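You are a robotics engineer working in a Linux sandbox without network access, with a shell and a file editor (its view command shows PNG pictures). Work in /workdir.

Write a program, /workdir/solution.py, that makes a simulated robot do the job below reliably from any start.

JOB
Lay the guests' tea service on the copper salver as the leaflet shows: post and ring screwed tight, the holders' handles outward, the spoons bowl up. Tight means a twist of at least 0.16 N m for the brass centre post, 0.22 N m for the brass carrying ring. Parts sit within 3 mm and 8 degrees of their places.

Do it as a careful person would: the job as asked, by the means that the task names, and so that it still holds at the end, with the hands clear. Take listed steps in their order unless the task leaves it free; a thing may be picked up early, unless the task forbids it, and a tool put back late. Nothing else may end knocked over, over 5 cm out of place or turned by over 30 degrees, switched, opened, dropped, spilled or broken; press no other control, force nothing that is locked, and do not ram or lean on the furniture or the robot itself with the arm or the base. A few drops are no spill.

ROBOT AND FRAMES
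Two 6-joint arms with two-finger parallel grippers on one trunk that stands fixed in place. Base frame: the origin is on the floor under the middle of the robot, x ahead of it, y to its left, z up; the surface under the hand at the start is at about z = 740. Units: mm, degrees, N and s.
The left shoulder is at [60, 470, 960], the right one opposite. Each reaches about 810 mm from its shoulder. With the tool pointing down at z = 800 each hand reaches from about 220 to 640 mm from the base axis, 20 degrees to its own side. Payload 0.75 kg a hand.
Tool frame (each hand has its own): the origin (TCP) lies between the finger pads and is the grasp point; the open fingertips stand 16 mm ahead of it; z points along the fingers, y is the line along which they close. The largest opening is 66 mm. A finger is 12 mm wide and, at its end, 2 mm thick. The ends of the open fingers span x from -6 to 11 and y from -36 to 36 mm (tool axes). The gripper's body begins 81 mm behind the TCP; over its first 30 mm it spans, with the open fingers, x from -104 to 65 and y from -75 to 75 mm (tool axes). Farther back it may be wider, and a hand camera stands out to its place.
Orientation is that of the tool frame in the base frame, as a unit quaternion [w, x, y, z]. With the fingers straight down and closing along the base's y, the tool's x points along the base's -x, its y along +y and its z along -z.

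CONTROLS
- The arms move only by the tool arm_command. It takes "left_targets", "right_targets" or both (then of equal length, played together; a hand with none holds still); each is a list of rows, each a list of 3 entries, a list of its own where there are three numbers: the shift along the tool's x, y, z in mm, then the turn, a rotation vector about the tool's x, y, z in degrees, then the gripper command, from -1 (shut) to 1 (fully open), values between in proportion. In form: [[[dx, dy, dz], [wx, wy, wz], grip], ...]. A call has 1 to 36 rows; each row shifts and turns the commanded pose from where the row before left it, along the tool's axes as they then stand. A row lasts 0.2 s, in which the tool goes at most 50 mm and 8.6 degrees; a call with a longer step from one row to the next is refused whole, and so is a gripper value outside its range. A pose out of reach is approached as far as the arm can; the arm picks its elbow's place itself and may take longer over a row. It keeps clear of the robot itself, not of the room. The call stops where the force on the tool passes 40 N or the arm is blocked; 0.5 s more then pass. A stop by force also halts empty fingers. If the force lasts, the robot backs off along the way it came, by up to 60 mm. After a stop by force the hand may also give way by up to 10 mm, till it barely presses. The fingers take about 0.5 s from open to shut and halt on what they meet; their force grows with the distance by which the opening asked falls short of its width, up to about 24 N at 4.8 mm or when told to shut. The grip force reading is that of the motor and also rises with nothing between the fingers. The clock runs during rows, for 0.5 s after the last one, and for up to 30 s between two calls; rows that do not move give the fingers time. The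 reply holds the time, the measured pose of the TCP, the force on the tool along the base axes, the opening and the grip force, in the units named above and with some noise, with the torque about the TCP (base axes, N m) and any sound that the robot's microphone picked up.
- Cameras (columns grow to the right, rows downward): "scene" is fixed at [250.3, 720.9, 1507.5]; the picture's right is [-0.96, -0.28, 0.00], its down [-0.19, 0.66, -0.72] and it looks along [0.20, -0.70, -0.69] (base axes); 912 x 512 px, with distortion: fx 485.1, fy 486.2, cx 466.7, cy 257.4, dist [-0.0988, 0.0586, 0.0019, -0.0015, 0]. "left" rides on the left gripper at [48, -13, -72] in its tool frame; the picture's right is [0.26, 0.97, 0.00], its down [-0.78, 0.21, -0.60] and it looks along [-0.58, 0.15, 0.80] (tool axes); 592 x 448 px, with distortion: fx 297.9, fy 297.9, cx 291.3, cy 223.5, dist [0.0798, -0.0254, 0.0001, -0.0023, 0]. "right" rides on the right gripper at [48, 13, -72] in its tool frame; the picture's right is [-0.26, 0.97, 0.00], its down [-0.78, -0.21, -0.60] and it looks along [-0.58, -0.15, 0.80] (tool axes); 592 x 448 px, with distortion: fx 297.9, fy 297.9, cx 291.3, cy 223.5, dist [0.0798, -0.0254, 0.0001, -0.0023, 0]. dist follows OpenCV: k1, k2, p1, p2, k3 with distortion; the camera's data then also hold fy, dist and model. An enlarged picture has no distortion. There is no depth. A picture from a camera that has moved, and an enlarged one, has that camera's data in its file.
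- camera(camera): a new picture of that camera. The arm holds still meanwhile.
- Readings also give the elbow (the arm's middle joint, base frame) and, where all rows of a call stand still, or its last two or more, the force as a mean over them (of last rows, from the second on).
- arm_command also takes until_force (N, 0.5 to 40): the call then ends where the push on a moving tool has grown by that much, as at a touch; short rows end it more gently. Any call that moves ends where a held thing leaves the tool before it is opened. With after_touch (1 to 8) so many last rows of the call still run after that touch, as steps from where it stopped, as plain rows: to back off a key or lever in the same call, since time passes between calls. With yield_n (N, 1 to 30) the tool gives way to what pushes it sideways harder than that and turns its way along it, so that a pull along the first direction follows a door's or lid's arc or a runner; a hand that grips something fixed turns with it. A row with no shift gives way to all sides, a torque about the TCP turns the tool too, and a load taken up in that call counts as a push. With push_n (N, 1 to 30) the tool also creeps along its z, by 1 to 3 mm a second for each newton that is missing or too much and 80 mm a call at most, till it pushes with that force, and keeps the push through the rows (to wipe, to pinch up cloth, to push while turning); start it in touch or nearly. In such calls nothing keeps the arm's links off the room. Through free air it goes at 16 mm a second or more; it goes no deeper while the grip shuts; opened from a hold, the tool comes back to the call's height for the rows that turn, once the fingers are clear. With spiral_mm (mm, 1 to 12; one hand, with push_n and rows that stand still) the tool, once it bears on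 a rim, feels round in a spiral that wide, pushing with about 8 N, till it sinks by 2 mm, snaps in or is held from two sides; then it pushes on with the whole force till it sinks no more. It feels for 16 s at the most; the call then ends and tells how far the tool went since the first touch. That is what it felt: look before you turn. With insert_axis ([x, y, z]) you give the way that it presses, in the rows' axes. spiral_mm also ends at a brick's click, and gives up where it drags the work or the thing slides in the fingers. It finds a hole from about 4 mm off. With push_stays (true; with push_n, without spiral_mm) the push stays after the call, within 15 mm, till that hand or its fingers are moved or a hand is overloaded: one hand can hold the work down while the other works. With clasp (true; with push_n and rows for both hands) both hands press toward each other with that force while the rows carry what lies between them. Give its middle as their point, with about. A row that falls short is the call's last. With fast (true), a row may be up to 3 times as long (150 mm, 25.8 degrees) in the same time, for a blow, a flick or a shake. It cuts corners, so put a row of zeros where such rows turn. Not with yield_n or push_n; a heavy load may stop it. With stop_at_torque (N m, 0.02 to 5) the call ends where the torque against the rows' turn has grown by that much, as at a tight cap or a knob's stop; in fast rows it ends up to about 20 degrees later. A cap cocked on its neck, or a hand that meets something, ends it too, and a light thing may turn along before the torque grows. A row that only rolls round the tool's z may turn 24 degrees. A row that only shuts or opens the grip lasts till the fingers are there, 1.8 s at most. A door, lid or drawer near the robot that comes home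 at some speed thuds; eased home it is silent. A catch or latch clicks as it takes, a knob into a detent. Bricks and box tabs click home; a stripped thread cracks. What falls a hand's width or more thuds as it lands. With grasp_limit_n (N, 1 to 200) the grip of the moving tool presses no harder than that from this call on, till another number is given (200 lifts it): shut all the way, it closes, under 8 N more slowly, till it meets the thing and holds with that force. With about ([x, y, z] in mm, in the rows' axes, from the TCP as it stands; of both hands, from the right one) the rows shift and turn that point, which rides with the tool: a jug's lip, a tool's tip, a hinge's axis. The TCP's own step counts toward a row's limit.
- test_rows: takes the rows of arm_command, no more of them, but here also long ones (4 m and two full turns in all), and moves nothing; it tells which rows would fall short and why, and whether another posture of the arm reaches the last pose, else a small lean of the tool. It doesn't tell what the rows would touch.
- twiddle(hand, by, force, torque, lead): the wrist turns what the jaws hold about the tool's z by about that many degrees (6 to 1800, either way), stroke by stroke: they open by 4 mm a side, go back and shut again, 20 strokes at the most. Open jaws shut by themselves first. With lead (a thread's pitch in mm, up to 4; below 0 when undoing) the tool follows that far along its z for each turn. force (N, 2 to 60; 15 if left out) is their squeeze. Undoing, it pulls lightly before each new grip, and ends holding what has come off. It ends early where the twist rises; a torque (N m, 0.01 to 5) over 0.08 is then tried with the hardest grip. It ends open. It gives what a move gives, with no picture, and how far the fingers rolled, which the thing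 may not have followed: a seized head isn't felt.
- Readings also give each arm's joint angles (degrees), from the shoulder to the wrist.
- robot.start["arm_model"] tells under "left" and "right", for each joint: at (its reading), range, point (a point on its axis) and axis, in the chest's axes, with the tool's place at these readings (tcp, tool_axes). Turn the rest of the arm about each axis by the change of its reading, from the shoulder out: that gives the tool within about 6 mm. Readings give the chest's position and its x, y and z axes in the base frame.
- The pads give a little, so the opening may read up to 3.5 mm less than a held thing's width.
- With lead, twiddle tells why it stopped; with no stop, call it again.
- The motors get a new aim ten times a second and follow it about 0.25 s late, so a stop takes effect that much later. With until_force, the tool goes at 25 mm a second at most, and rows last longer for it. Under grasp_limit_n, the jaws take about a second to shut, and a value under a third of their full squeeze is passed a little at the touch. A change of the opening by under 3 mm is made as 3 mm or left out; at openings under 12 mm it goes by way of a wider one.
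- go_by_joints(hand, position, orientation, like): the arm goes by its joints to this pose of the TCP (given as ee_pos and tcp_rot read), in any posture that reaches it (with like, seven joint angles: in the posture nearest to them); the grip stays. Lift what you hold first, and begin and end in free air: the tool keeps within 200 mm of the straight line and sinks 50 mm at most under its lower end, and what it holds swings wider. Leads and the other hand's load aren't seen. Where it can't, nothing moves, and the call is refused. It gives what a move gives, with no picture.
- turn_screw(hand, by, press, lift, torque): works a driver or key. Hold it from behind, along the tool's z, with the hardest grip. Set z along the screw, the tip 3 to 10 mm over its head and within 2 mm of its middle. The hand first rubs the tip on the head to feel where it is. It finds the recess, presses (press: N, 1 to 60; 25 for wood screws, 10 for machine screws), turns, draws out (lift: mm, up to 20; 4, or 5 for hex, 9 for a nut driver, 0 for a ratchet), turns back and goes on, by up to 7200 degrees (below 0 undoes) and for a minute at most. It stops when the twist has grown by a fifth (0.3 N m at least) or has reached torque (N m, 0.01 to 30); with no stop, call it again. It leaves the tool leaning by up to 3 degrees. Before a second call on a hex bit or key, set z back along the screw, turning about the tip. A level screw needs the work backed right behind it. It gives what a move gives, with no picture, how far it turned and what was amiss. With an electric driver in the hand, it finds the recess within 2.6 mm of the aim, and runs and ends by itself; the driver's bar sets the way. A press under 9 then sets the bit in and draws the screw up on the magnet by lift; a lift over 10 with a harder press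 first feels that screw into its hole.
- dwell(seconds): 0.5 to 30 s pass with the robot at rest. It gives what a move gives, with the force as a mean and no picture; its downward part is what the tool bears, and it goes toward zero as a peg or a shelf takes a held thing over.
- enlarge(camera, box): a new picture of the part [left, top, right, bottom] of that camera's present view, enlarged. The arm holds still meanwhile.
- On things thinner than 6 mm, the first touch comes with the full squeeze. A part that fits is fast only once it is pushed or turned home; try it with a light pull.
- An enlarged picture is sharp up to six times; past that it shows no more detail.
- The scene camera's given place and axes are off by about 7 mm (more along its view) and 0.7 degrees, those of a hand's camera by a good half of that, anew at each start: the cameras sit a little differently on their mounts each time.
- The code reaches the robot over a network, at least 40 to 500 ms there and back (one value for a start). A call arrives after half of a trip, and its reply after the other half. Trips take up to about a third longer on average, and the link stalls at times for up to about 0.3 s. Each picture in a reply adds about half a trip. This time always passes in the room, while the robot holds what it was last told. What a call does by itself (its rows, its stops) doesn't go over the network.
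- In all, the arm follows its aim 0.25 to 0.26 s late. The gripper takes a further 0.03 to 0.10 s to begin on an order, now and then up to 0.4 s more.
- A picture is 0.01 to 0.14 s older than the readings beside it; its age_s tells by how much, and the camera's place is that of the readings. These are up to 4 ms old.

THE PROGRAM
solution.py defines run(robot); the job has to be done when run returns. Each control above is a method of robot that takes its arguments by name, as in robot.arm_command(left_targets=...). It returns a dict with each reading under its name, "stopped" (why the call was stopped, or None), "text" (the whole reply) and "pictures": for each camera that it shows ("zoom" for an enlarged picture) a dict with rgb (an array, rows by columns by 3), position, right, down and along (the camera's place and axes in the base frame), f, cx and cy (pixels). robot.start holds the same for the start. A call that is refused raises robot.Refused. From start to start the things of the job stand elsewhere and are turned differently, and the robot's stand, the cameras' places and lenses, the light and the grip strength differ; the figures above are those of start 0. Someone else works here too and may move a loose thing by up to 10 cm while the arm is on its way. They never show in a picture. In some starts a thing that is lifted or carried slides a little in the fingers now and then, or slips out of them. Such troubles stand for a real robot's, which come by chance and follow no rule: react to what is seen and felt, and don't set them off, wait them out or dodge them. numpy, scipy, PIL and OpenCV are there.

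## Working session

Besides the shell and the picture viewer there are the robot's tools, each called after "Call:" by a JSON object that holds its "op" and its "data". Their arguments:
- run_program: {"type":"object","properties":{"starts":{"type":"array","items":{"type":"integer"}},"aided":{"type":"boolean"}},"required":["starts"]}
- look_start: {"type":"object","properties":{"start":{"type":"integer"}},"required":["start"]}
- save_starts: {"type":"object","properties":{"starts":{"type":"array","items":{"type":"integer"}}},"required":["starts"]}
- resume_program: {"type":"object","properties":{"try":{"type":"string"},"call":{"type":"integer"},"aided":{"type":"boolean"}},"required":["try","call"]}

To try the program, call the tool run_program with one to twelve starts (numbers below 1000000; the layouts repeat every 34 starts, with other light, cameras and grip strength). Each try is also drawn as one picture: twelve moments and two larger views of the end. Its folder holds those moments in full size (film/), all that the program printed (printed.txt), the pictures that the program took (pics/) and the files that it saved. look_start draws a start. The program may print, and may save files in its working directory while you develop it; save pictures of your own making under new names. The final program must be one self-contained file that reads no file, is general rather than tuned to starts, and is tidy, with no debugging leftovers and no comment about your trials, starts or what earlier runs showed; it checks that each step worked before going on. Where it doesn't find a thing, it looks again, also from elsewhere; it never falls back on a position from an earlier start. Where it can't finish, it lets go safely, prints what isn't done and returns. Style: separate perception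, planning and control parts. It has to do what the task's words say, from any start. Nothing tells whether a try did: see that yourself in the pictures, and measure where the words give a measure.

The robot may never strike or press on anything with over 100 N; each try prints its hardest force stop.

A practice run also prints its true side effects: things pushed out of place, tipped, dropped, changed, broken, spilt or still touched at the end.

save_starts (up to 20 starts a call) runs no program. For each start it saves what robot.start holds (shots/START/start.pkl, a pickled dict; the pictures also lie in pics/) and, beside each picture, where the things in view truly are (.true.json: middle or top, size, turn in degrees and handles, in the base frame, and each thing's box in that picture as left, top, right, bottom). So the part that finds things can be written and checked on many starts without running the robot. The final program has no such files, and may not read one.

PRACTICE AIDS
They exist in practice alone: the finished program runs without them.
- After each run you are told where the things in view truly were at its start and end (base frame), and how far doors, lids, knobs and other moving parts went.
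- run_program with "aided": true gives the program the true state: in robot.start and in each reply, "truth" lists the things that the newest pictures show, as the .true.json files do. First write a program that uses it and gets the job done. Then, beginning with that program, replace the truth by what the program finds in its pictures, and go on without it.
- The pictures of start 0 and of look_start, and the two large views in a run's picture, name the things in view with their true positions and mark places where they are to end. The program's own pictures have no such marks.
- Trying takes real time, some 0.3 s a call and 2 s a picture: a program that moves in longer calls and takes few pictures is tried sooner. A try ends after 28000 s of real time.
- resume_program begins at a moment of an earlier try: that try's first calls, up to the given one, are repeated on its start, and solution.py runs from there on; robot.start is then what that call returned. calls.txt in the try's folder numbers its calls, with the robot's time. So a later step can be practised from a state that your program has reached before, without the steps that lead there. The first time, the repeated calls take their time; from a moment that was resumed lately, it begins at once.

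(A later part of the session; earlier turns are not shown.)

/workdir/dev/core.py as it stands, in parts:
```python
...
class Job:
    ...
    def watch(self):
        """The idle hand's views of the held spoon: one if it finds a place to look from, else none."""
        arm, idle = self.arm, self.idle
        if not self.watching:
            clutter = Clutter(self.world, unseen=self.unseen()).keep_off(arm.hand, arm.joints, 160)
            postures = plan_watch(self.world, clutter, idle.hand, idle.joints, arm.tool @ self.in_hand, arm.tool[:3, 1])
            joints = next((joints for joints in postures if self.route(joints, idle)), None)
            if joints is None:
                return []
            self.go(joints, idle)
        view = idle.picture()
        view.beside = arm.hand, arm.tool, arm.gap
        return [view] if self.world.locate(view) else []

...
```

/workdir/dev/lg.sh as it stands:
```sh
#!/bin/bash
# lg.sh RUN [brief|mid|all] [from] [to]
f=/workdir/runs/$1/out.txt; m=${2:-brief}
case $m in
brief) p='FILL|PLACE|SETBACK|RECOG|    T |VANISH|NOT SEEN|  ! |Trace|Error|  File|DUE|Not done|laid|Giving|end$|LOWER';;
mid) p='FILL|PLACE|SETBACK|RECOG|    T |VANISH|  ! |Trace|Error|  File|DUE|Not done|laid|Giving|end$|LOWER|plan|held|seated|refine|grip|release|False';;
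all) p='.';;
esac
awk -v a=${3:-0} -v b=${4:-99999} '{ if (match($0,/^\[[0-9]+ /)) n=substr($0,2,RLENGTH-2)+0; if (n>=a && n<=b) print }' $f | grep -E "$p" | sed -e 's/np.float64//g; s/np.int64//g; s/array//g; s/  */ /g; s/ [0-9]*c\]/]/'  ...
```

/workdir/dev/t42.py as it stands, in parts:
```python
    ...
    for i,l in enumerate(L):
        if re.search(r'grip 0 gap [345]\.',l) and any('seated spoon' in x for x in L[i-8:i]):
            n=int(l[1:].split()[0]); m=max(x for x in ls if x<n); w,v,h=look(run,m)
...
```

```bash
cd /workdir; for s in 41 42 43 3 24; do echo == $s; dev/lg.sh 033_start$s all | grep -E "grip 0 gap [0-5]\.[0-9] |SETBACK|thud|PLACE spoon|NOT SEEN|Setback" | cut -c1-90 | sed -e 's/ [0-9]*s\]/]/; s/PLACE spoon/P/; s/grip 0 gap/g/; s/held spoon//' | tr '\n' ' ' | cut -c1-1500; echo; done; W=150 dev/lg.sh 033_start42 all | grep -B7 -m2 DRAWN | cut -c1-130
```

```text
== 41
[41] P None off [ -83.9 -190.4 -4.5] tilt 3.8 yaw 44 [41] P None off [ -54.2 -160.6 -4.5] tilt 3.8 yaw 45 [41] P None off [ 4.6 -101.7 -4.3] tilt 3.4 yaw 45 [41] P None off [ -24.6 -131.1 -4.3] tilt 3.7 yaw 43 [221] g 4.3 7.9 [227] g 4.0 22.9 [228]  NOT SEEN sup 0.46 pre 0.35 [22.] gap 4.0 [254] P 0 off [ 1.8 3.3 -0.3] tilt 5.4 yaw -30 [265] g 4.3 8.2 [271] g 4.0 23.0 [302] P 1 off [ 0.4 -3.4 0.2] tilt 2.8 yaw 175 [319] g 4.3 8.4 [325] g 4.0 22.8 [348] P 3 off [-0. 3. -0.6] tilt 3.2 yaw -3 [361] g 4.6 7.3 [367] g 4.0 22.6 [397] P 2 off [-0.3 1.8 -0.1] tilt 0.2 yaw 165 [418] P 0 off [ 2.4 3.5 -0.5] tilt 5.4 yaw -29 [418] P 1 off [ 0.9 -3.4 -0.3] tilt 3.4 yaw -180 [418] P 3 off [-0.1 2.8 -0.5] tilt 2.8 yaw -3 [418] P 2 off [-0. 1.3 0. ] tilt 0.5 yaw 166 

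== 42
[46] P None off [ -25.3 -130.7 -4.1] tilt 3.9 yaw 48 [46] P None off [ -84.9 -190.1 -4.2] tilt 3.5 yaw 44 [46] P None off [ 4.3 -101.4 -4.2] tilt 4.0 yaw 47 [46] P None off [ -54.7 -160.4 -4.3] tilt 4.0 yaw 46 [220] g 4.4 8.4 [222] SETBACK the spoon doesn't come up Setback: the spoon doesn't come up. [228] P None off [ 8.6 -99.6 -4.1] tilt 3.1 yaw 81 [237] g 4.4 8.0 [243] g 4.4 8.3 [244]  NOT SEEN sup 0.57 pre 0.45 [21.] gap 4.4 [269] P 0 off [ 1.1 1.5 -0. ] tilt 0.9 yaw -32 [282] g 4.4 8.3 [288] g 3.6 32.7 [336] P 1 off [ 0.6 -1.8 -0.3] tilt 2.4 yaw -166 [347] g 4.4 8.0 [352] SETBACK the spoon doesn't come up Setback: the spoon doesn't come up. [358] P None off [ -53.1 -159.6 -4.3] tilt 6.4 yaw 34 [373] g 3.8 32.8 [379] g 3.8 33.1 [410] P 3 off [ 0. -1.8 -0.1] tilt 2.4 yaw -13 [423] g 4.6 4.9 [428] SETBACK the spoon doesn't come up Setback: the spoon doesn't come up. [455] P 2 off [ 2.6 -2.8 -0.4] tilt 3.8 yaw 57 [472] P 0 off [ 0.4 1.1 -0. ] tilt 0.8 yaw -30 [472] P 1 off [ 0.4 -1.9 0.2] tilt 2.2 yaw -166 [472] P 3 off [ 0.2 -2.2 -0.3] tilt 2.0 yaw -14 [472] P 2 off [ 2.1 -1.6 -0.3] tilt 4.6 yaw 59 

== 43
[46] P None off [ 4.3 -101.3 -4.2] tilt 3.8 yaw 45 [46] P None off [ -84.9 -190.1 -4.4] tilt 3.9 yaw 45 [46] P None off [ -25.6 -130.9 -4.1] tilt 3.9 yaw 44 [46] P None off [ -55.1 -160.4 -4.5] tilt 3.8 yaw 45 [218] g 4.4 7.6 [224] g 3.9 32.9 [225]  NOT SEEN sup 0.73 pre 0.7 [18.] gap 3.9 [252] P 0 off [-2.4 -0.8 -0.3] tilt 2.6 yaw -73 [265] g 4.6 4.1 [271] g 4.7 5.2 [302] P 1 off [-0.2 -1.3 -0.2] tilt 1.8 yaw -163 [320] g 4.5 6.5 [326] g 4.5 6.2 [327]  NOT SEEN sup 0.48 pre 0.4 [13.] gap 4.5 [353] P 3 off [ 0.5 0.2 -0.1] tilt 0.8 yaw -16 [366] g 4.4 8.8 [372] g 4.4 8.5 [373]  NOT SEEN sup 0.78 pre 0.59 [20.] gap 4.4 [395] P 2 off [-0.8 -3.1 -0.4] tilt 4.6 yaw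 166 [414] P 0 off [-2.4 -0.5 -0.4] tilt 3.0 yaw -73 [414] P 1 off [ 1.1 -1.4 -0. ] tilt 2.2 yaw -164 [414] P 3 off [ 0.4 -0.1 -0. ] tilt 0.5 yaw -13 [414] P 2 off [-0.5 -3.1 -0.3] tilt 4.7 yaw 165 

== 3
[45] P None off [ -82.4 -191.7 -4.8] tilt 3.5 yaw 47 [45] P None off [ -53.1 -162. -4.9] tilt 3.2 yaw 46 [45] P None off [ -23.5 -131.7 -4.4] tilt 3.9 yaw 41 [45] P None off [ 7.7 -103.8 -4.1] tilt 0.7 yaw -157 [221] g 4.4 6.8 [227] g 3.8 26.7 [228]  NOT SEEN sup 0.39 pre 0.57 [24.] gap 3.8 [242]  NOT SEEN sup 0.48 pre 0.5 [16.] gap 3.8 [254]  NOT SEEN sup 0.52 pre 0.45 [14.] gap 3.8 [266]  NOT SEEN sup 0.37 pre 0.5 [66.] gap 3.8 [284] P 0 off [ 0.7 1.6 -0.2] tilt 2.0 yaw 3 [295] g 4.4 6.9 [301] g 3.8 26.9 [324] P 1 off [-0.3 -2.9 -0.3] tilt 4.0 yaw -176 [344] g 4.4 6.6 [350] g 3.8 26.5 [351]  NOT SEEN sup 0.63 pre 0.63 [18.] gap 3.8 [376] P 3 off [ 0.6 -2.9 -0.4] tilt 4.2 yaw -178 [395] g 4.6 6.9 [401] g 3.8 27.4 [402]  NOT SEEN sup 0.67 pre 0.53 [16.] gap 3.8 [427] P 2 off [-0.5 0.2 -0.2] tilt 0.5 yaw 120 [446] P 0 off [ 0.6 3. -0.4] tilt 3.3 yaw 175 [446] P 1 off [ 0.4 -3.1 -0.2] tilt 2.9 yaw -180 [446] P 3 off [ 0.3 -3.3 -0.1] tilt 4.3 yaw 178 [446] P 2 off [-0.7 0.1 0.3] tilt 0.9 yaw 118 

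== 24
[50] P None off [ -84.2 -190.6 -4.3] tilt 3.8 yaw 45 [50] P None off [ -54.5 -160.9 -4.4] tilt 3.7 yaw 44 [50] P None off [ 5. -101.8 -4.4] tilt 4.0 yaw 44 [50] P None off [ -24.8 -131.3 -4.3] tilt 3.9 yaw 45 [231] SETBACK there is no grip on the spoon Setback: there is no grip on the spoon. [247] SETBACK the fingers didn't close on the spoon Setback: the fingers didn't close on the spoon. [266] g 2.3 6.4 [272] g 2.9 26.6 [305] P 2 off [-1.5 -0.2 -0.6] tilt 2.3 yaw 60 [315] g 4.6 6.6 [321] g 3.8 26.9 [346] P 0 off [ 0.8 -0. -0.2] tilt 0.4 yaw 180 [365] g 4.6 6.3 [371] g 3.8 26.8 [372]  NOT SEEN sup 0.4 pre 0.36 [55.] gap 3.8 [398] P 2 off [ 1.7 -2.1 -0.2] tilt 3.5 yaw 60 [409] g 4.6 7.2 [415] g 3.8 26.6 [437] P 1 off [-0.7 1.4 -0.4] tilt 0.3 yaw -2 [451] g 4.6 6.6 [457] g 3.8 27.2 [458]  NOT SEEN sup 0.62 pre 0.67 [36.] gap 3.8 [481] P 3 off [ 0.2 -3. -0.3] tilt 2.2 yaw 163 [492] g 4.6 5.8 [498] g 3.8 27.1 [499]  NOT SEEN sup 0.82 pre 0.7 [25.] gap 3.8 [523] P 2 off [-1.4 -1.3 0. ] tilt 1.1 yaw 134 [539] P 0 off [0.6 0.1 0.2] tilt 0.2 yaw 177 [539] P 1 off [-0.4 1.1 -0.2] tilt 0.3 yaw -2 [539] P 3 off [-0.1 -2.5 0.1] tilt 2.2 yaw 167 [539] P 2 off [-2.1 -1.1 -0.2] tilt 1.3 yaw 134 

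[237 386s] grip 0 gap 4.4 8.0
[238 387s] slide 22.0 err [ 0.76 -1.57 1.4 ] [-0.12 0.12 0.12] F [0.5, 0.2, 0.9]
[239 388s] slide 70.0 err [-0.43 0.09 -1.28] [-0.02 -0.08 -0.02] F [0.7, -1.3, -3.0]
[240 390s] slide 70.0 err [-1.09 2.49 -5.45] [ 0.29 -0.15 0.12] F [3.6, -3.8, -1.8]
[241 392s] slide 70.0 err [-2.62 1.5 -4.79] [-0.01 -0.47 0.14] F [-2.2, 3.2, -2.6]
[242 393s] slide 70.0 err [-0.9 0.39 -3.76] [-0. -0.23 0.22] F [3.6, -2.9, -0.8]
[243 394s] grip 0 gap 4.4 8.3
[243 394s] DRAWN
--
[282 473s] grip 0 gap 4.4 8.3
[283 479s] slide 22.0 err [ 0.41 -2.55 -0.11] [-0.11 0.04 0.32] F [-0.5, -1.3, -0.6]
[284 480s] slide 70.0 err [ 0.56 -0.26 -0.02] [-0.01 0.06 -0.42] F [8.5, 4.3, -1.1]
[285 481s] slide 70.0 err [0.06 0.13 0.03] [ 0.15 -0.24 -0.04] F [5.2, 3.3, -1.0]
[286 482s] slide 70.0 err [-0.24 0.26 3. ] [-0.02 -0.2 0.01] F [-5.1, -2.2, -1.1]
[287 484s] slide 70.0 err [-1.38 -0.75 -1.57] [-0.07 0. 0.04] F [3.3, 2.4, -1.1]
[288 485s] grip 0 gap 3.6 32.7
[288 485s] DRAWN
```

```bash
cd /workdir && wc -l src/*.py && cat src/e_control.py
```

```text
   197 src/a_geometry.py
   326 src/b_models.py
   721 src/c_perception.py
   525 src/d_planning.py
   216 src/e_control.py
   531 src/f_job.py
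  2516 total


# ======================================================================================================================
# Control
# ======================================================================================================================

ROW_TIME, MOST_ROWS = 0.2, 36
ROW_SHIFT, ROW_TURN, ROW_ROLL = 47.0, 8.3 * DEG, 23 * DEG       # the most that is asked of one row
BRISK, STEADY, SLOW = 190.0, 70.0, 22.0     # speeds of the tool in mm/s; a turn counts by the arc at TURN_RADIUS
TURN_RADIUS = 300.0
TCP = np.zeros(3)
LIGHT_GRIP, FULL_GRIP = 6.0, 200.0          # limits to the fingers' force, in N


class Setback(Exception):
    """A step has not gone as planned."""


def strides(hand, way):
    """How far the tool shifts between each two postures of a way, and how far it or any joint turns."""
    tools = tool_pose(hand, way)
    steps = to_step(inverse(tools[:-1]) @ tools[1:])
    return norm(steps[:, :3]), np.maximum(norm(steps[:, 3:]), np.abs(np.diff(way, axis=0)).max(1))


class Arm:
    """One arm, whose soft joints sag under their load and come to rest anywhere in a band about their aim.

    The aim therefore leads each joint by the edge of that band in its direction of travel. `reading` and `aim` are in
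    the motors' terms, `joints` and `tool` in those of the room. `mass` is that of what the hand holds.
    """

    SAG = np.array([0, 0.15, 0.118, 0.65, 0.3, 0]) * DEG            # for each N m of load
    PLAY = np.array([0.15, 0.17, 0.33, 0.15, 0.18, 0.17]) * DEG     # half the band without a load
    DRAG = np.array([0, 0.085, 0, 0, 0, 0]) * DEG                   # what each N m of load adds to that
    STIR = 0.025 * DEG          # the least change of a joint that is asked for
    JERK = 0.35 * DEG           # the wrist's joints can't make smaller steps than this

    def __init__(self, robot, hand, calibration):
        self.robot, self.hand, self.calibration = robot, hand, calibration
        self.signs = np.where([True, False, False, True, False, True], -SIDE[hand], 1)
        self.aim, self.command, self.trim, self.opening, self.mass = None, None, np.eye(4), FULL_OPENING, 0.0
        self.note(robot.start)

    def note(self, reply):
        """Takes the readings of a reply. The joint angles are coarse, so the tool's pose is used to refine them."""
        self.readings = {key[len(self.hand) + 1:]: value for key, value in reply.items() if key.startswith(self.hand)}
        self.gap, self.stopped = self.readings["finger_gap"], reply["stopped"]
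        coarse = np.array(self.readings["joint angles"])[[0, 1, 3, 4, 5, 6]] * DEG * self.signs
        tool = tool_pose(self.hand, coarse)
        spin = Rotation.from_quat(np.roll(self.readings["tcp_rot"], -1)) * Rotation.from_matrix(tool[:3, :3]).inv()
        weights = 1 / np.r_[np.full(3, 0.12), np.full(3, 0.06 * DEG), np.full(6, 0.03 * DEG)]
        rates = np.vstack([jacobian(self.hand, coarse, tool[:3, 3]), np.eye(6)]) * weights[:, None]
        errors = np.r_[self.readings["ee_pos"] - tool[:3, 3], spin.as_rotvec(), np.zeros(6)] * weights
        self.reading = coarse + np.linalg.lstsq(rates, errors, rcond=None)[0]

    @property
    def empty(self):
        """Whether the fingers have shut on nothing."""
        return self.gap < 0.5

    @property
    def joints(self):
        return self.reading + self.calibration.joint_errors(self.hand, self.reading)

    @property
    def tool(self):
        return self.trim @ tool_pose(self.hand, self.joints)

    def call(self, control, **arguments):
        try:
            return getattr(self.robot, control)(**arguments)
        except self.robot.Refused as refusal:
            self.aim = None
            raise Setback(f"the {self.hand} arm refused: {refusal}") from refusal

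    def picture(self):
        picture = self.call("enlarge", camera=self.hand, box=[0, 0, 592, 448])["pictures"]["zoom"]
        return View(self.hand, picture, self.reading, self.gap)

    def agree_with(self, view):
        """Takes the view's word for where the tool is, as long as the arm stays near."""
        self.trim = view.tool @ inverse(tool_pose(self.hand, self.joints))

    def anchor(self):
        """Makes the aim known again, by an absolute move to where the arm stands."""
        aim = self.aim_for(self.reading)
        pose = tool_pose(self.hand, aim)
        self.note(self.call("go_by_joints", hand=self.hand, position=pose[:3, 3].tolist(), like=self.readings["joint angles"],
                            orientation=np.roll(Rotation.from_matrix(pose[:3, :3]).as_quat(), 1).tolist()))
        self.aim, self.command = aim, pose

    def send(self, aims, **options):
        """Commands the joint angles, in a row or more each. The robot takes rounded rows, so each makes up for the last."""
        if self.aim is None:
            self.anchor()
        aims = np.vstack([self.aim, aims])
        shifts, turns = strides(self.hand, aims)
        counts = np.maximum(shifts / ROW_SHIFT, turns / np.where(np.diff(aims, axis=0)[:, :5].any(1), ROW_TURN, ROW_ROLL))
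        aims = np.vstack([np.linspace(one, other, int(count) + 2)[1:] for one, other, count in zip(aims, aims[1:], counts)])
        for first in range(0, len(aims), MOST_ROWS):
            part, rows = aims[first:first + MOST_ROWS], []
            for pose in tool_pose(self.hand, part):
                step = to_step(inverse(self.command) @ pose)
                rows.append([step[:3].round(1).tolist(), (step[3:] / DEG).round(2).tolist(),
                             float(2 * self.opening / FULL_OPENING - 1)])
                self.command = self.command @ to_pose(np.r_[rows[-1][0], np.multiply(rows[-1][1], DEG)])
            self.note(self.call("arm_command", **{f"{self.hand}_targets": rows}, **options))
            self.aim = None if self.stopped else part[-1]
            if self.stopped:
                raise Setback(f"the {self.hand} arm was stopped: {self.stopped}")

    def aim_for(self, reading, lead=0.0):
        """The aim at which the joints stand at the reading: in the middle of their bands, or so many half bands on."""
        torques = weight_torques(self.hand, reading)
        return reading - self.SAG * torques + lead * (self.PLAY + self.DRAG * np.abs(torques))

    def follow(self, way, speed, pressing=False, urge=1.0):
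        """Moves along a way of joint angles, easing in and out; `urge` scales the lead of the aims.

        Unless it is pressing on something, the arm ends with its aims in the middle of their bands, where the joints
        don't creep.
        """
        way = np.vstack([self.joints, way])
        shifts, turns = strides(self.hand, way)
        lifting = np.interp(effort(self.hand, way[1:], self.mass), [EASY_EFFORT, MOST_EFFORT], [BRISK, 0.5 * SLOW])
        lifts = -np.diff(way[:, 1]) * lever_of(self.hand, way[1:])
        travel = np.r_[0, np.cumsum(np.max([shifts, TURN_RADIUS * turns, lifts * np.where(lifting < speed, speed / lifting, 0)], 0))]
        ramp = 3 if travel[-1] > 4 * speed * ROW_TIME else 1
        count = int(travel[-1] / (speed * ROW_TIME)) + ramp
        pace = np.minimum(np.minimum(np.arange(count), np.arange(count)[::-1]) + 1, ramp)
        way = np.column_stack([np.interp(travel[-1] * np.cumsum(pace) / pace.sum(), travel, joint) for joint in way.T])
        reached, headings, aims = self.reading, np.zeros(6), []
        for goal in way - self.calibration.joint_errors(self.hand, way - self.joints + self.reading):
            moving = np.abs(goal - reached) > self.STIR
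            headings, reached = np.where(moving, np.sign(goal - reached), headings), np.where(moving, goal, reached)
            aims.append(self.aim_for(reached, urge * headings))
        self.send(aims if pressing else aims + [aims[-1], self.aim_for(reached)])

    def way_along(self, tools, point=TCP, stiffness=JERK):
        """Joint angles that take a point of the tool along with the poses.

        A joint of the wrist that would move less than `stiffness` stays, and the arm makes up for it.
        """
        tools = inverse(self.trim) @ tools
        way = np.unwrap(np.vstack([self.joints, joints_for(self.hand, within_reach(self.hand, tools, point)[0])]), axis=0)[1:]
        if not np.isfinite(way).all():
            raise Setback(f"the {self.hand} arm can't reach")
        still = 3 + np.flatnonzero(np.abs(way - self.joints).max(0)[3:] < stiffness)
        way[:, still] = self.joints[still]
        for joints, goal in zip(way, carry(tools, point)):
            for _ in range(2):
                at = carry(tool_pose(self.hand, joints), point)
                joints[:3] += np.linalg.solve(jacobian(self.hand, joints, at)[:3, :3], goal - at)
        return way

    def slide(self, tool, speed=STEADY, point=TCP, stiffness=JERK, pressing=False):
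        """Moves straight to a pose of the tool."""
        count = int(norm(tool[:3, 3] - self.tool[:3, 3]) / 4) + 3
        self.follow(self.way_along(between(self.tool, tool, count)[1:], point, stiffness), speed, pressing)

    def shortfall(self, tool, point, outward_tolerance):
        """The changes of waist, shoulder and elbow that bring a point of the tool to its place, and what each is worth.

        Their worths are the shifts sideways, in height and outward; the elbow stays if its own is within the tolerance.
        """
        change = (self.way_along(tool[None], point, np.inf)[0] - self.joints)[:3]
        waist, shoulder, elbow = jacobian(self.hand, self.joints, carry(self.tool, point))[:3, :3].T
        levers = norm(np.array([waist, shoulder, elbow - shoulder * elbow[2] / shoulder[2]]))
        if abs(change[2]) * levers[2] < outward_tolerance:
            change[1:] = change[1] + change[2] * elbow[2] / shoulder[2], 0
        return change, np.abs(change) * levers

    def settle(self, tool, point=TCP, tolerances=(0.7, 1.2, 0.7)):
        """Brings a point of the tool to its place, to within the tolerances sideways, in height and outward.

        For the last bit the shoulder moves on its own, as it shakes the other joints loose.
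        """
        urge, asked = np.ones(6), np.zeros(6)
        for _ in range(8):
            change, worths = self.shortfall(tool, point, tolerances[2])
            due = worths > tolerances
            if not due.any():
                return
            half_band = self.aim_for(self.reading, 1) - self.aim_for(self.reading)
            urge[:3] += np.clip(0.5 * change * np.sign(asked[:3]) / half_band[:3], -0.2, 0.2)
            asked[:3] = change * ([0, 1, 0] if due[1] and abs(change[2]) < 0.6 * DEG else due)
            self.follow(self.joints + asked, SLOW, urge=urge)

    def dip(self, tool, point, beyond):
        """Lowers a point of the tool onto its place, and `beyond` it, by the shoulder alone, which is the truest way."""
        self.settle(tool, point, (0.35, np.inf, 0.4))
        goal = self.joints
        goal[1] += self.shortfall(tool, point, np.inf)[0][1] + beyond / lever_of(self.hand, goal)
        self.follow(goal, SLOW, pressing=True)

    def twist(self, posture, angle, force):
        """Rolls the hand on, while the arm keeps a posture and presses down with about that force. Returns the torque."""
        aim = self.aim_for(posture, np.eye(6)[1])
        aim[1] += self.SAG[1] * force * lever_of(self.hand, posture) / 1000
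        aim[5] = self.aim[5] + angle
        self.send([aim])
        return self.readings["torque"][2]

    def roll(self, angle):
        """Rolls the free hand about its own axis."""
        self.send(self.aim_for(self.reading) + np.outer([0, angle], np.eye(6)[5]))

    def relax(self):
        """Stops pressing on whatever the hand touches."""
        self.send([self.aim_for(self.reading)])

    def set_opening(self, opening, mass=0.0, grip=FULL_GRIP):
        """Opens or shuts the fingers; `mass` is that of what they then hold."""
        self.opening, self.mass = opening, mass
        self.send([self.aim_for(self.reading) if self.aim is None else self.aim], grasp_limit_n=grip)
```

```bash
cd /workdir && sed -n 1,420p src/f_job.py
```

```text
# ======================================================================================================================
# The job
# ======================================================================================================================

SEARCH_AREA = np.array([[-200.0, -445.0], [262.0, 485.0]])      # in the mat's frame
LANES = {"left": (170, 280, 60, 220), "right": (-60, 30, -150, -10)}    # the y from which each hand may see the salver
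SNUG = 0.13                 # N m; a thing that turns freely reads less than this, with the wrist's friction
MOST_STROKES = 24           # twice what a thread takes
PRESS = 2.5                 # how far the aim passes a thing's seat as it is set down
COLUMN_TOP = 935.0          # of the post with the ring on it
MOST_TRIES = 10             # for each place
MISHAPS = (Setback, ValueError)     # the latter where a fit or a plan has no solution


def alike(one, other, distance, angle):
    step = to_step(inverse(one) @ other)
    return norm(step[:3]) < distance and norm(step[3:]) < angle


def tight_enough(torques, wanted):
    """Whether the torques read so far make sure of the wanted one: the last three by far, or several as the fingers slip."""
    last = np.sort(torques[-7:])
    return np.mean(torques[-3:]) > wanted + 0.11 or last[0] > SNUG and last[-3:].mean() > wanted + 0.07


def pointing_down(hand, x, y, z):
    return joints_for(hand, shift(x, y, z) @ turn(Y, np.pi))


class Job:
    """One arm works at a time, while the idle one waits aside or is out `watching`.

    `held` is the thing in the working hand and `grasp` the way it is held, or is about to be. `traces` are the spots
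    where things were lost that haven't been looked for yet, and `astray` tells that the salver has been lost.
    """

    def __init__(self, robot):
        self.world = World()
        self.arms = {hand: Arm(robot, hand, self.world.calibration) for hand in SIDE}
        self.arm, self.held, self.grasp = self.arms["right"], None, None
        self.traces, self.penalties, self.astray, self.watching = [], {}, False, False
        self.uncalibrated = list(SIDE)

    @property
    def in_hand(self):
        return inverse(self.grasp.pose)

    @property
    def idle(self):
        return next(arm for arm in self.arms.values() if arm is not self.arm)

    # Moving

    def unseen(self):
        """The height up to which there may be things that haven't been found."""
        missing = [kind for kind in KINDS if len(self.world.of_kind(kind)) + bool(self.held and self.held.kind is kind) < kind.count]
        return max([MAT_Z + kind.height for kind in missing] + [COLUMN_TOP * self.astray])

    def reach(self, tool):
        return joints_for(self.arm.hand, within_reach(self.arm.hand, tool)[0])

    def route(self, joints, arm):
        """The legs of a free way for an arm and its load to the joint angles, or None."""
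        clutter, load = Clutter(self.world), np.zeros((0, 3))
        if arm is self.idle:
            clutter.keep_off(self.arm.hand, self.arm.joints, 110)
        elif self.held:
            load = carry(self.in_hand, self.held.kind.skin)
        return plan_route(clutter, arm.hand, arm.joints, joints, max(arm.gap, arm.opening), load,
                          max(CARRY_HEIGHT, self.unseen() + 15))

    def go(self, joints, arm=None):
        """Takes an arm over everything to the joint angles; unless another is given, the working one."""
        arm = arm or self.arm
        if arm is self.arm and self.watching:
            self.park(self.idle)
        legs = self.route(joints, arm)
        if legs is None:
            raise Setback(f"the {arm.hand} arm finds no free way")
        arm.trim, self.watching = np.eye(4), arm is self.idle
        for leg, speed in zip(legs, (BRISK, BRISK, STEADY)):
            if np.ptp(leg, axis=0).max() > 0.3 * DEG:
                arm.follow(leg, speed)

    def park(self, arm):
        self.go(pointing_down(arm.hand, 300, 600 * SIDE[arm.hand], 1060), arm)
        self.watching = False

    def use(self, hand):
        if self.arm is not self.arms[hand]:
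            self.park(self.arm)
            self.arm = self.arms[hand]

    # Looking

    def look(self):
        """A view from where the hand stands, which also tells where the hand and the salver truly are."""
        view = self.arm.picture()
        if not self.world.locate(view, self.held and (self.held.kind, self.in_hand)) and view.salver_due > 100:
            self.astray = True
            raise Setback("the salver isn't where it was")
        self.arm.agree_with(view)
        return view

    def overview(self):
        """Looks for the salver from high up."""
        hand = self.arm.hand
        x, y = self.world.calibration.salver()[:2, 3] + RANDOM.normal(size=2) * 25
        self.go(pointing_down(hand, np.clip(x - 220, 230, 290), np.clip(y, min(LANES[hand]), max(LANES[hand]) - 20), 1020))
        self.world.calibration.loosen_mat(15)
        self.astray = False
        self.look()

    def find_salver(self, hand):
        """Calibrates a hand's camera on its fingers, and its arm on the salver."""
        self.use(hand)
        mounted, views = False, 0
        for i, lane in enumerate(2 * LANES[hand]):
            self.go(pointing_down(hand, 260 + 50 * (i // 4), lane, 1010))
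            view = self.arm.picture()
            mounted = mounted or self.world.calibration.fit_mount(view)
            if mounted and self.world.locate(view):
                self.world.views.append(view)
                views += 1
            if views == 2:
                self.uncalibrated.remove(hand)
                return self.scan(*SEARCH_AREA, 1.4, [hand])
        raise Setback("the salver isn't to be seen")

    def scan(self, low, high, looks, hands=None):
        """Takes views of a region of the mat's frame, till they show each spot about so many times."""
        x, y = grid(*np.linspace(low, high, 32).T)
        for hand in hands or sorted(SIDE, key=lambda hand: hand != self.arm.hand):
            for _ in range(8):
                spots = carry(self.world.calibration.mat(), np.column_stack([x, y, 0 * x]))
                needs = np.clip(looks + 0 * x - sum(coverage(view.hand, view.camera, spots) for view in self.world.views), 0, 1)
                needs *= (spots[:, 1] * SIDE[hand] > 30 * SIDE[hand] - 20) * (spots[:, 0] > 180)
                needs *= np.where(self.world.beyond_mat(spots).max(1) < 30, 1, 0.5)
                if needs.sum() < 0.03 * len(spots):
                    break
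                joints, gain = plan_look(Clutter(self.world, unseen=self.unseen()), hand, self.arms[hand].joints, spots, needs,
                                         self.world.views)
                if gain < 0.015 * len(spots):
                    break
                self.use(hand)
                self.arm.opening = FULL_OPENING
                self.go(joints)
                self.world.views.append(self.look())

    def search(self):
        """Looks for what is missing: about the spots where it was lost, then everywhere, more and more closely."""
        spots = [carry(inverse(self.world.calibration.mat()), trace)[:2] for trace in self.traces]
        stages = [(spot - reach, spot + reach, looks, least, True)
                  for reach, looks, least in ((80, 1.4, 0.88), (150, 2.2, 0.8)) for spot in spots]
        stages += [(*SEARCH_AREA, looks, least, bool(spots) or looks > 3) for looks, least in ((1.4, 0.85), (2.6, 0.78), (3.8, 0.7))]
        for low, high, looks, least, anyhow in stages:
            if self.world.missing():
                self.scan(low, high, looks)
                recognise(self.world, low, high, least, anyhow)
        self.traces = []

    def lose(self, things):
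        """Strikes off things that aren't where they were thought to be."""
        for thing in things:
            self.world.things.remove(thing)
            self.traces.append(thing.middle)
        if things:
            self.world.views.clear()
            raise Setback(f"the {things[0].kind.name} isn't where it was")

    def sight(self, thing):
        """Looks at a thing from where the hand stands, corrects its pose, and checks its neighbours."""
        view = self.look()
        views = [view] + (self.watch() if self.watching else [])
        self.lose(vanished(self.world, view) if presence(measure(self.world, views, thing)) > SEEN else [thing])

    def watch(self):
        """The idle hand's views of the held spoon: one if it finds a place to look from, else none."""
        arm, idle = self.arm, self.idle
        if not self.watching:
            clutter = Clutter(self.world, unseen=self.unseen()).keep_off(arm.hand, arm.joints, 160)
            postures = plan_watch(self.world, clutter, idle.hand, idle.joints, arm.tool @ self.in_hand, arm.tool[:3, 1])
            joints = next((joints for joints in postures if self.route(joints, idle)), None)
            if joints is None:
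                return []
            self.go(joints, idle)
        view = idle.picture()
        view.beside = arm.hand, arm.tool, arm.gap
        return [view] if self.world.locate(view) else []

    def measure_held(self, closely):
        """Looks how the thing sits in the hand. A close look at a spoon, which its own camera sees edge on, takes both."""
        kind = self.held.kind
        views = self.watch() if closely and kind is SPOON and not self.arm.empty else []
        in_hand = None if self.arm.empty else fit_held(self.world, [self.look()] + views, kind, self.in_hand)
        if in_hand is not None:
            self.grasp = self.grasp.shifted_to(inverse(in_hand))
        elif self.arm.empty or not self.grasp.width - 5 < self.arm.gap < self.grasp.width + 2:
            raise Setback(f"the {kind.name} isn't between the fingers")

    # Handling

    def grip_for(self, plan, near=None):
        """Chooses the grasp for a plan, and returns the tool's pose for it."""
        penalty = self.penalties.get((plan.thing, plan.hand), 0)
        grip = plan_grip(self.world, plan, penalty, near)
        if grip is None:
            raise Setback(f"there is no grip on the {plan.thing.kind.name}")
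        plan.grasp = grasps_of(plan.thing.kind)[grip[0]]
        return grip[1]

    def approach(self, plan):
        """Brings the open fingers to just before the plan's thing, looking at it on the way; returns the tool's goal."""
        self.use(plan.hand)
        arm, thing = self.arm, plan.thing
        tool = self.grip_for(plan)
        for _ in range(3):
            arm.opening = max(plan.grasp.opening, 40)
            self.go(self.reach(tool @ shift(z=-plan.grasp.back)))
            self.sight(thing)
            tool = self.grip_for(plan, tool)
            if alike(arm.tool, tool @ shift(z=-plan.grasp.back), 14, 14 * DEG):
                break
        else:
            raise Setback(f"the hand doesn't come to rest before the {thing.kind.name}")
        self.grasp, arm.opening = plan.grasp, plan.grasp.opening
        arm.slide(tool @ shift(z=8 - self.grasp.back))
        arm.slide(tool @ shift(z=-self.grasp.depth - 4))
        level = self.grasp.pose[2, 3] * UP
        before = carry(thing.pose, level)
        self.sight(thing)
        tool = shift(*carry(thing.pose, level) - before) @ tool
        arm.settle(tool @ shift(z=-self.grasp.depth - 4), tolerances=(1, 4, 1.5))
        return tool

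    def close_on(self, thing, tool):
        """Takes hold of the thing with the tool at a pose. For a lying spoon, the fingertips feel for the ground."""
        arm = self.arm
        arm.slide(tool, SLOW)
        if thing.kind is SPOON and not thing.socketed:
            arm.dip(tool, FINGERTIP * UP, PRESS)
        else:
            arm.settle(tool)
        arm.set_opening(0, thing.kind.mass, LIGHT_GRIP if thing.socketed else FULL_GRIP)
        miss = inverse(tool) @ arm.tool
        miss[1, 3] = 0
        self.held, self.grasp = thing, self.grasp.shifted_to(self.grasp.pose @ miss)
        self.world.things.remove(thing)
        self.world.views.clear()
        if not max(self.grasp.width - 5.5, 2) < arm.gap < self.grasp.width + 3:
            self.let_go()
            raise Setback(f"the fingers didn't close on the {thing.kind.name}")

    def draw_out(self, depth):
        """Lifts the held spoon out of its socket, where it would jam unless it is upright and only lightly held."""
        arm, pose = self.arm, self.arm.tool @ self.in_hand
        waist = carry(pose, 18 * UP)
        upright = turned_about(waist, np.cross(pose[:3, 2], UP)) @ arm.tool
        arm.slide(upright, SLOW, carry(self.in_hand, 18 * UP))
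        self.world.calibration.loosen_mat(1.0)
        self.lift(depth)
        arm.set_opening(0, self.held.kind.mass)

    def lift(self, depth):
        """Lifts the held thing out of a place of that depth; in steps, as a lagging shoulder would drag it sideways."""
        arm, start = self.arm, self.arm.tool
        for rise in np.linspace(0, depth + HOVER, max(int(depth / 13), 0) + 2)[1:]:
            arm.slide(shift(z=rise) @ start, point=self.in_hand[:3, 3])
            if arm.tool[2, 3] < start[2, 3] + rise - 9:
                raise Setback(f"the {self.held.kind.name} doesn't come up")

    def bring(self, places):
        """Carries the held thing to hover over the first of the places that it can go in; returns that and the pose."""
        arm, tool = self.arm, None
        for _ in range(6):
            arrived = tool is not None
            self.measure_held(arrived)
            release = plan_release(Clutter(self.world), arm.hand, self.grasp, places(), tool)
            if release is None:
                raise Setback(f"there is no way to put the {self.held.kind.name} down")
            place, pose = release
            tool, foot = pose @ self.grasp.pose, self.in_hand[:3, 3]
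            hover = within_reach(arm.hand, shift(z=place.depth + HOVER) @ tool, foot)[0]
            if arrived and alike(arm.tool, hover, 7, 4 * DEG):
                return place, pose
            if alike(arm.tool, hover, 18, 15 * DEG):
                arm.slide(hover, point=foot)
            else:
                self.go(self.reach(hover))
        raise Setback(f"the {self.held.kind.name} doesn't come to rest over its place")

    def lower(self, place, pose):
        """Lowers the held thing into its place, step by step. Returns by how much it stays too high."""
        arm, foot, tool = self.arm, self.in_hand[:3, 3], pose @ self.grasp.pose

        def height():
            return carry(arm.tool, foot)[2] - pose[2, 3]

        entry = shift(z=max(place.depth - 1, 0)) @ tool
        poised = arm.way_along(entry[None], foot)[0]
        poised[1] -= 8 / lever_of(arm.hand, poised)
        arm.follow(poised, SLOW)
        goal = max(place.depth - 6, -PRESS)
        arm.dip(entry, foot, max(place.depth - 1, 0) - goal)
        stalls = 0
        while stalls < 2 and (goal > -PRESS or height() > 1.5):
            stalls = stalls + 1 if height() > goal + 3.5 else 0
            goal = max(goal if stalls else height() - 10, -PRESS)
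            arm.slide(shift(z=goal) @ tool, SLOW, foot, 2 * DEG, pressing=True)
        return height()

    def beside_socket(self, place):
        """Whether the held thing is a spoon that has gone down beside its socket rather than into it."""
        if self.held.kind is not SPOON or not place.depth:
            return False
        self.measure_held(True)
        return norm((carry(self.arm.tool @ self.in_hand, place.depth * UP) - place.pose[:3, 3])[:2]) > 6.5

    def put(self, places):
        """Sets the held thing into the first of the places that it can go in, feeling about if it catches on the rim."""
        for nudge in ((0, 0), (0, 0), (1.3, 0), (0, 1.3), (-1.3, 0), (0, -1.3)):
            place, pose = self.bring(places)
            height = self.lower(place, shift(*nudge) @ pose)
            self.world.calibration.loosen_salver(1.5 * (place.name is not None))
            if height < 3 + THREAD_DEPTH * (place.skew_cost > 0) and not self.beside_socket(place):
                self.held.place = place.name
                return
            self.lift(place.depth - height)
        raise Setback(f"the {self.held.kind.name} doesn't go in")

    def screw(self):
        """Screws the held thing home stroke by stroke, pressing down so that the salver doesn't turn along."""
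        arm, thing, torques = self.arm, self.held, [0.0] * 7
        for _ in range(MOST_STROKES):
            posture, runout = arm.reading, self.grasp.runout
            end = min(posture[5] + (2 * np.arcsin(3.5 / runout) if runout > 3.5 else np.inf), JOINT_HIGH[5])
            while arm.reading[5] < end - 6 * DEG and arm.gap > self.grasp.width - 4:
                snug = max(torques[-4:]) > SNUG
                torques.append(arm.twist(posture, min(end - arm.reading[5], (5 if snug else 22) * DEG), 9 if snug else 4))
                thing.tight = tight_enough(torques, TIGHT[thing.kind])
                if thing.tight:
                    return
            self.regrip()
        raise Setback(f"the {thing.kind.name} doesn't get tight")

    def regrip(self):
        """Lets go of a thing on its thread, winds the wrist back and takes hold again."""
        arm, thing = self.arm, self.held
        self.let_go(FULL_OPENING - 10)
        room = arm.reading[5] - JOINT_LOW[5]
        arm.roll(-(room - room % thing.kind.period if thing.kind.period else room))
        self.world.calibration.loosen_salver(1.5)
        self.sight(thing)
        seat = self.world.calibration.salver() @ LAYOUT[thing.kind][0]
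        seat = shift(*seat[:3, 3] + UP * np.clip(thing.pose[2, 3] - seat[2, 3], 0, THREAD_DEPTH))
        spins = yaw_of(thing.pose) + (np.array([0, np.pi]) if thing.kind.period else circle(360))
        self.grasp = grasps_of(thing.kind)[grasps_of(thing.kind).runout.argmin()]
        tools = seat @ turn(Z, spins) @ self.grasp.pose
        self.close_on(thing, tools[norm(to_step(inverse(arm.tool) @ tools)[:, 3:]).argmin()])

    def let_go(self, opening=None):
        """Opens the fingers on the held thing, which is then thought to be where it was."""
        arm, thing = self.arm, self.held
        arm.relax()
        thing.pose, self.held = arm.tool @ self.in_hand, None
        self.world.things.append(thing)
        arm.set_opening(opening or self.grasp.opening)

    def withdraw(self):
        """Draws the open fingers back from a thing."""
        grasp, self.grasp = self.grasp, None
        self.arm.slide(self.arm.tool @ shift(z=-grasp.back))
        self.arm.set_opening(max(grasp.opening, 40))

    def leave(self):
        """Lets go of the held thing, draws back, and looks where it has come to sit."""
        thing = self.held
        self.let_go()
        self.withdraw()
        self.sight(thing)
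        thing.place = self.world.place_of(thing)

    def draw_salver(self):
        """Slides the salver a little nearer, if the arms could hardly work over its middle."""
        plan = plan_pull(self.world)
        if plan is None:
            return
        hand, tool, pull = plan
        self.use(hand)
        arm, self.arm.opening = self.arm, PULL_OPENING
        self.go(self.reach(tool @ shift(z=-45)))
        self.look()
        arm.slide(tool, SLOW)
        arm.settle(tool, tolerances=(1.5, 1.5, 1.5))
        start = arm.tool
        try:
            arm.set_opening(0)
            arm.slide(shift(*pull) @ start, SLOW)
        finally:
            self.world.calibration.push_salver((arm.tool - start)[:3, 3])
            self.world.views.clear()
            arm.relax()
            arm.set_opening(PULL_OPENING)
        arm.slide(arm.tool @ shift(z=-45))
        self.look()

    def candidates(self, kind, name):
        """The thing that sits in a place, if one does, or else those that may be put there: first what is in the way."""
        seated, loose = self.world.at_place(kind, name), [thing for thing in self.world.of_kind(kind) if thing.place is None]
        return [seated] if seated else [thing for thing in loose if on_salver(self.world, thing)] or loose

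    def fill(self, kind, name):
        """One move towards having a thing of the kind sit in the place of that name, and tight if it has a thread."""
        def own_place():
            return next(place for place in places_for(self.world, kind) if place.name == name)

        def places():
            first = plan.via or own_place()
```

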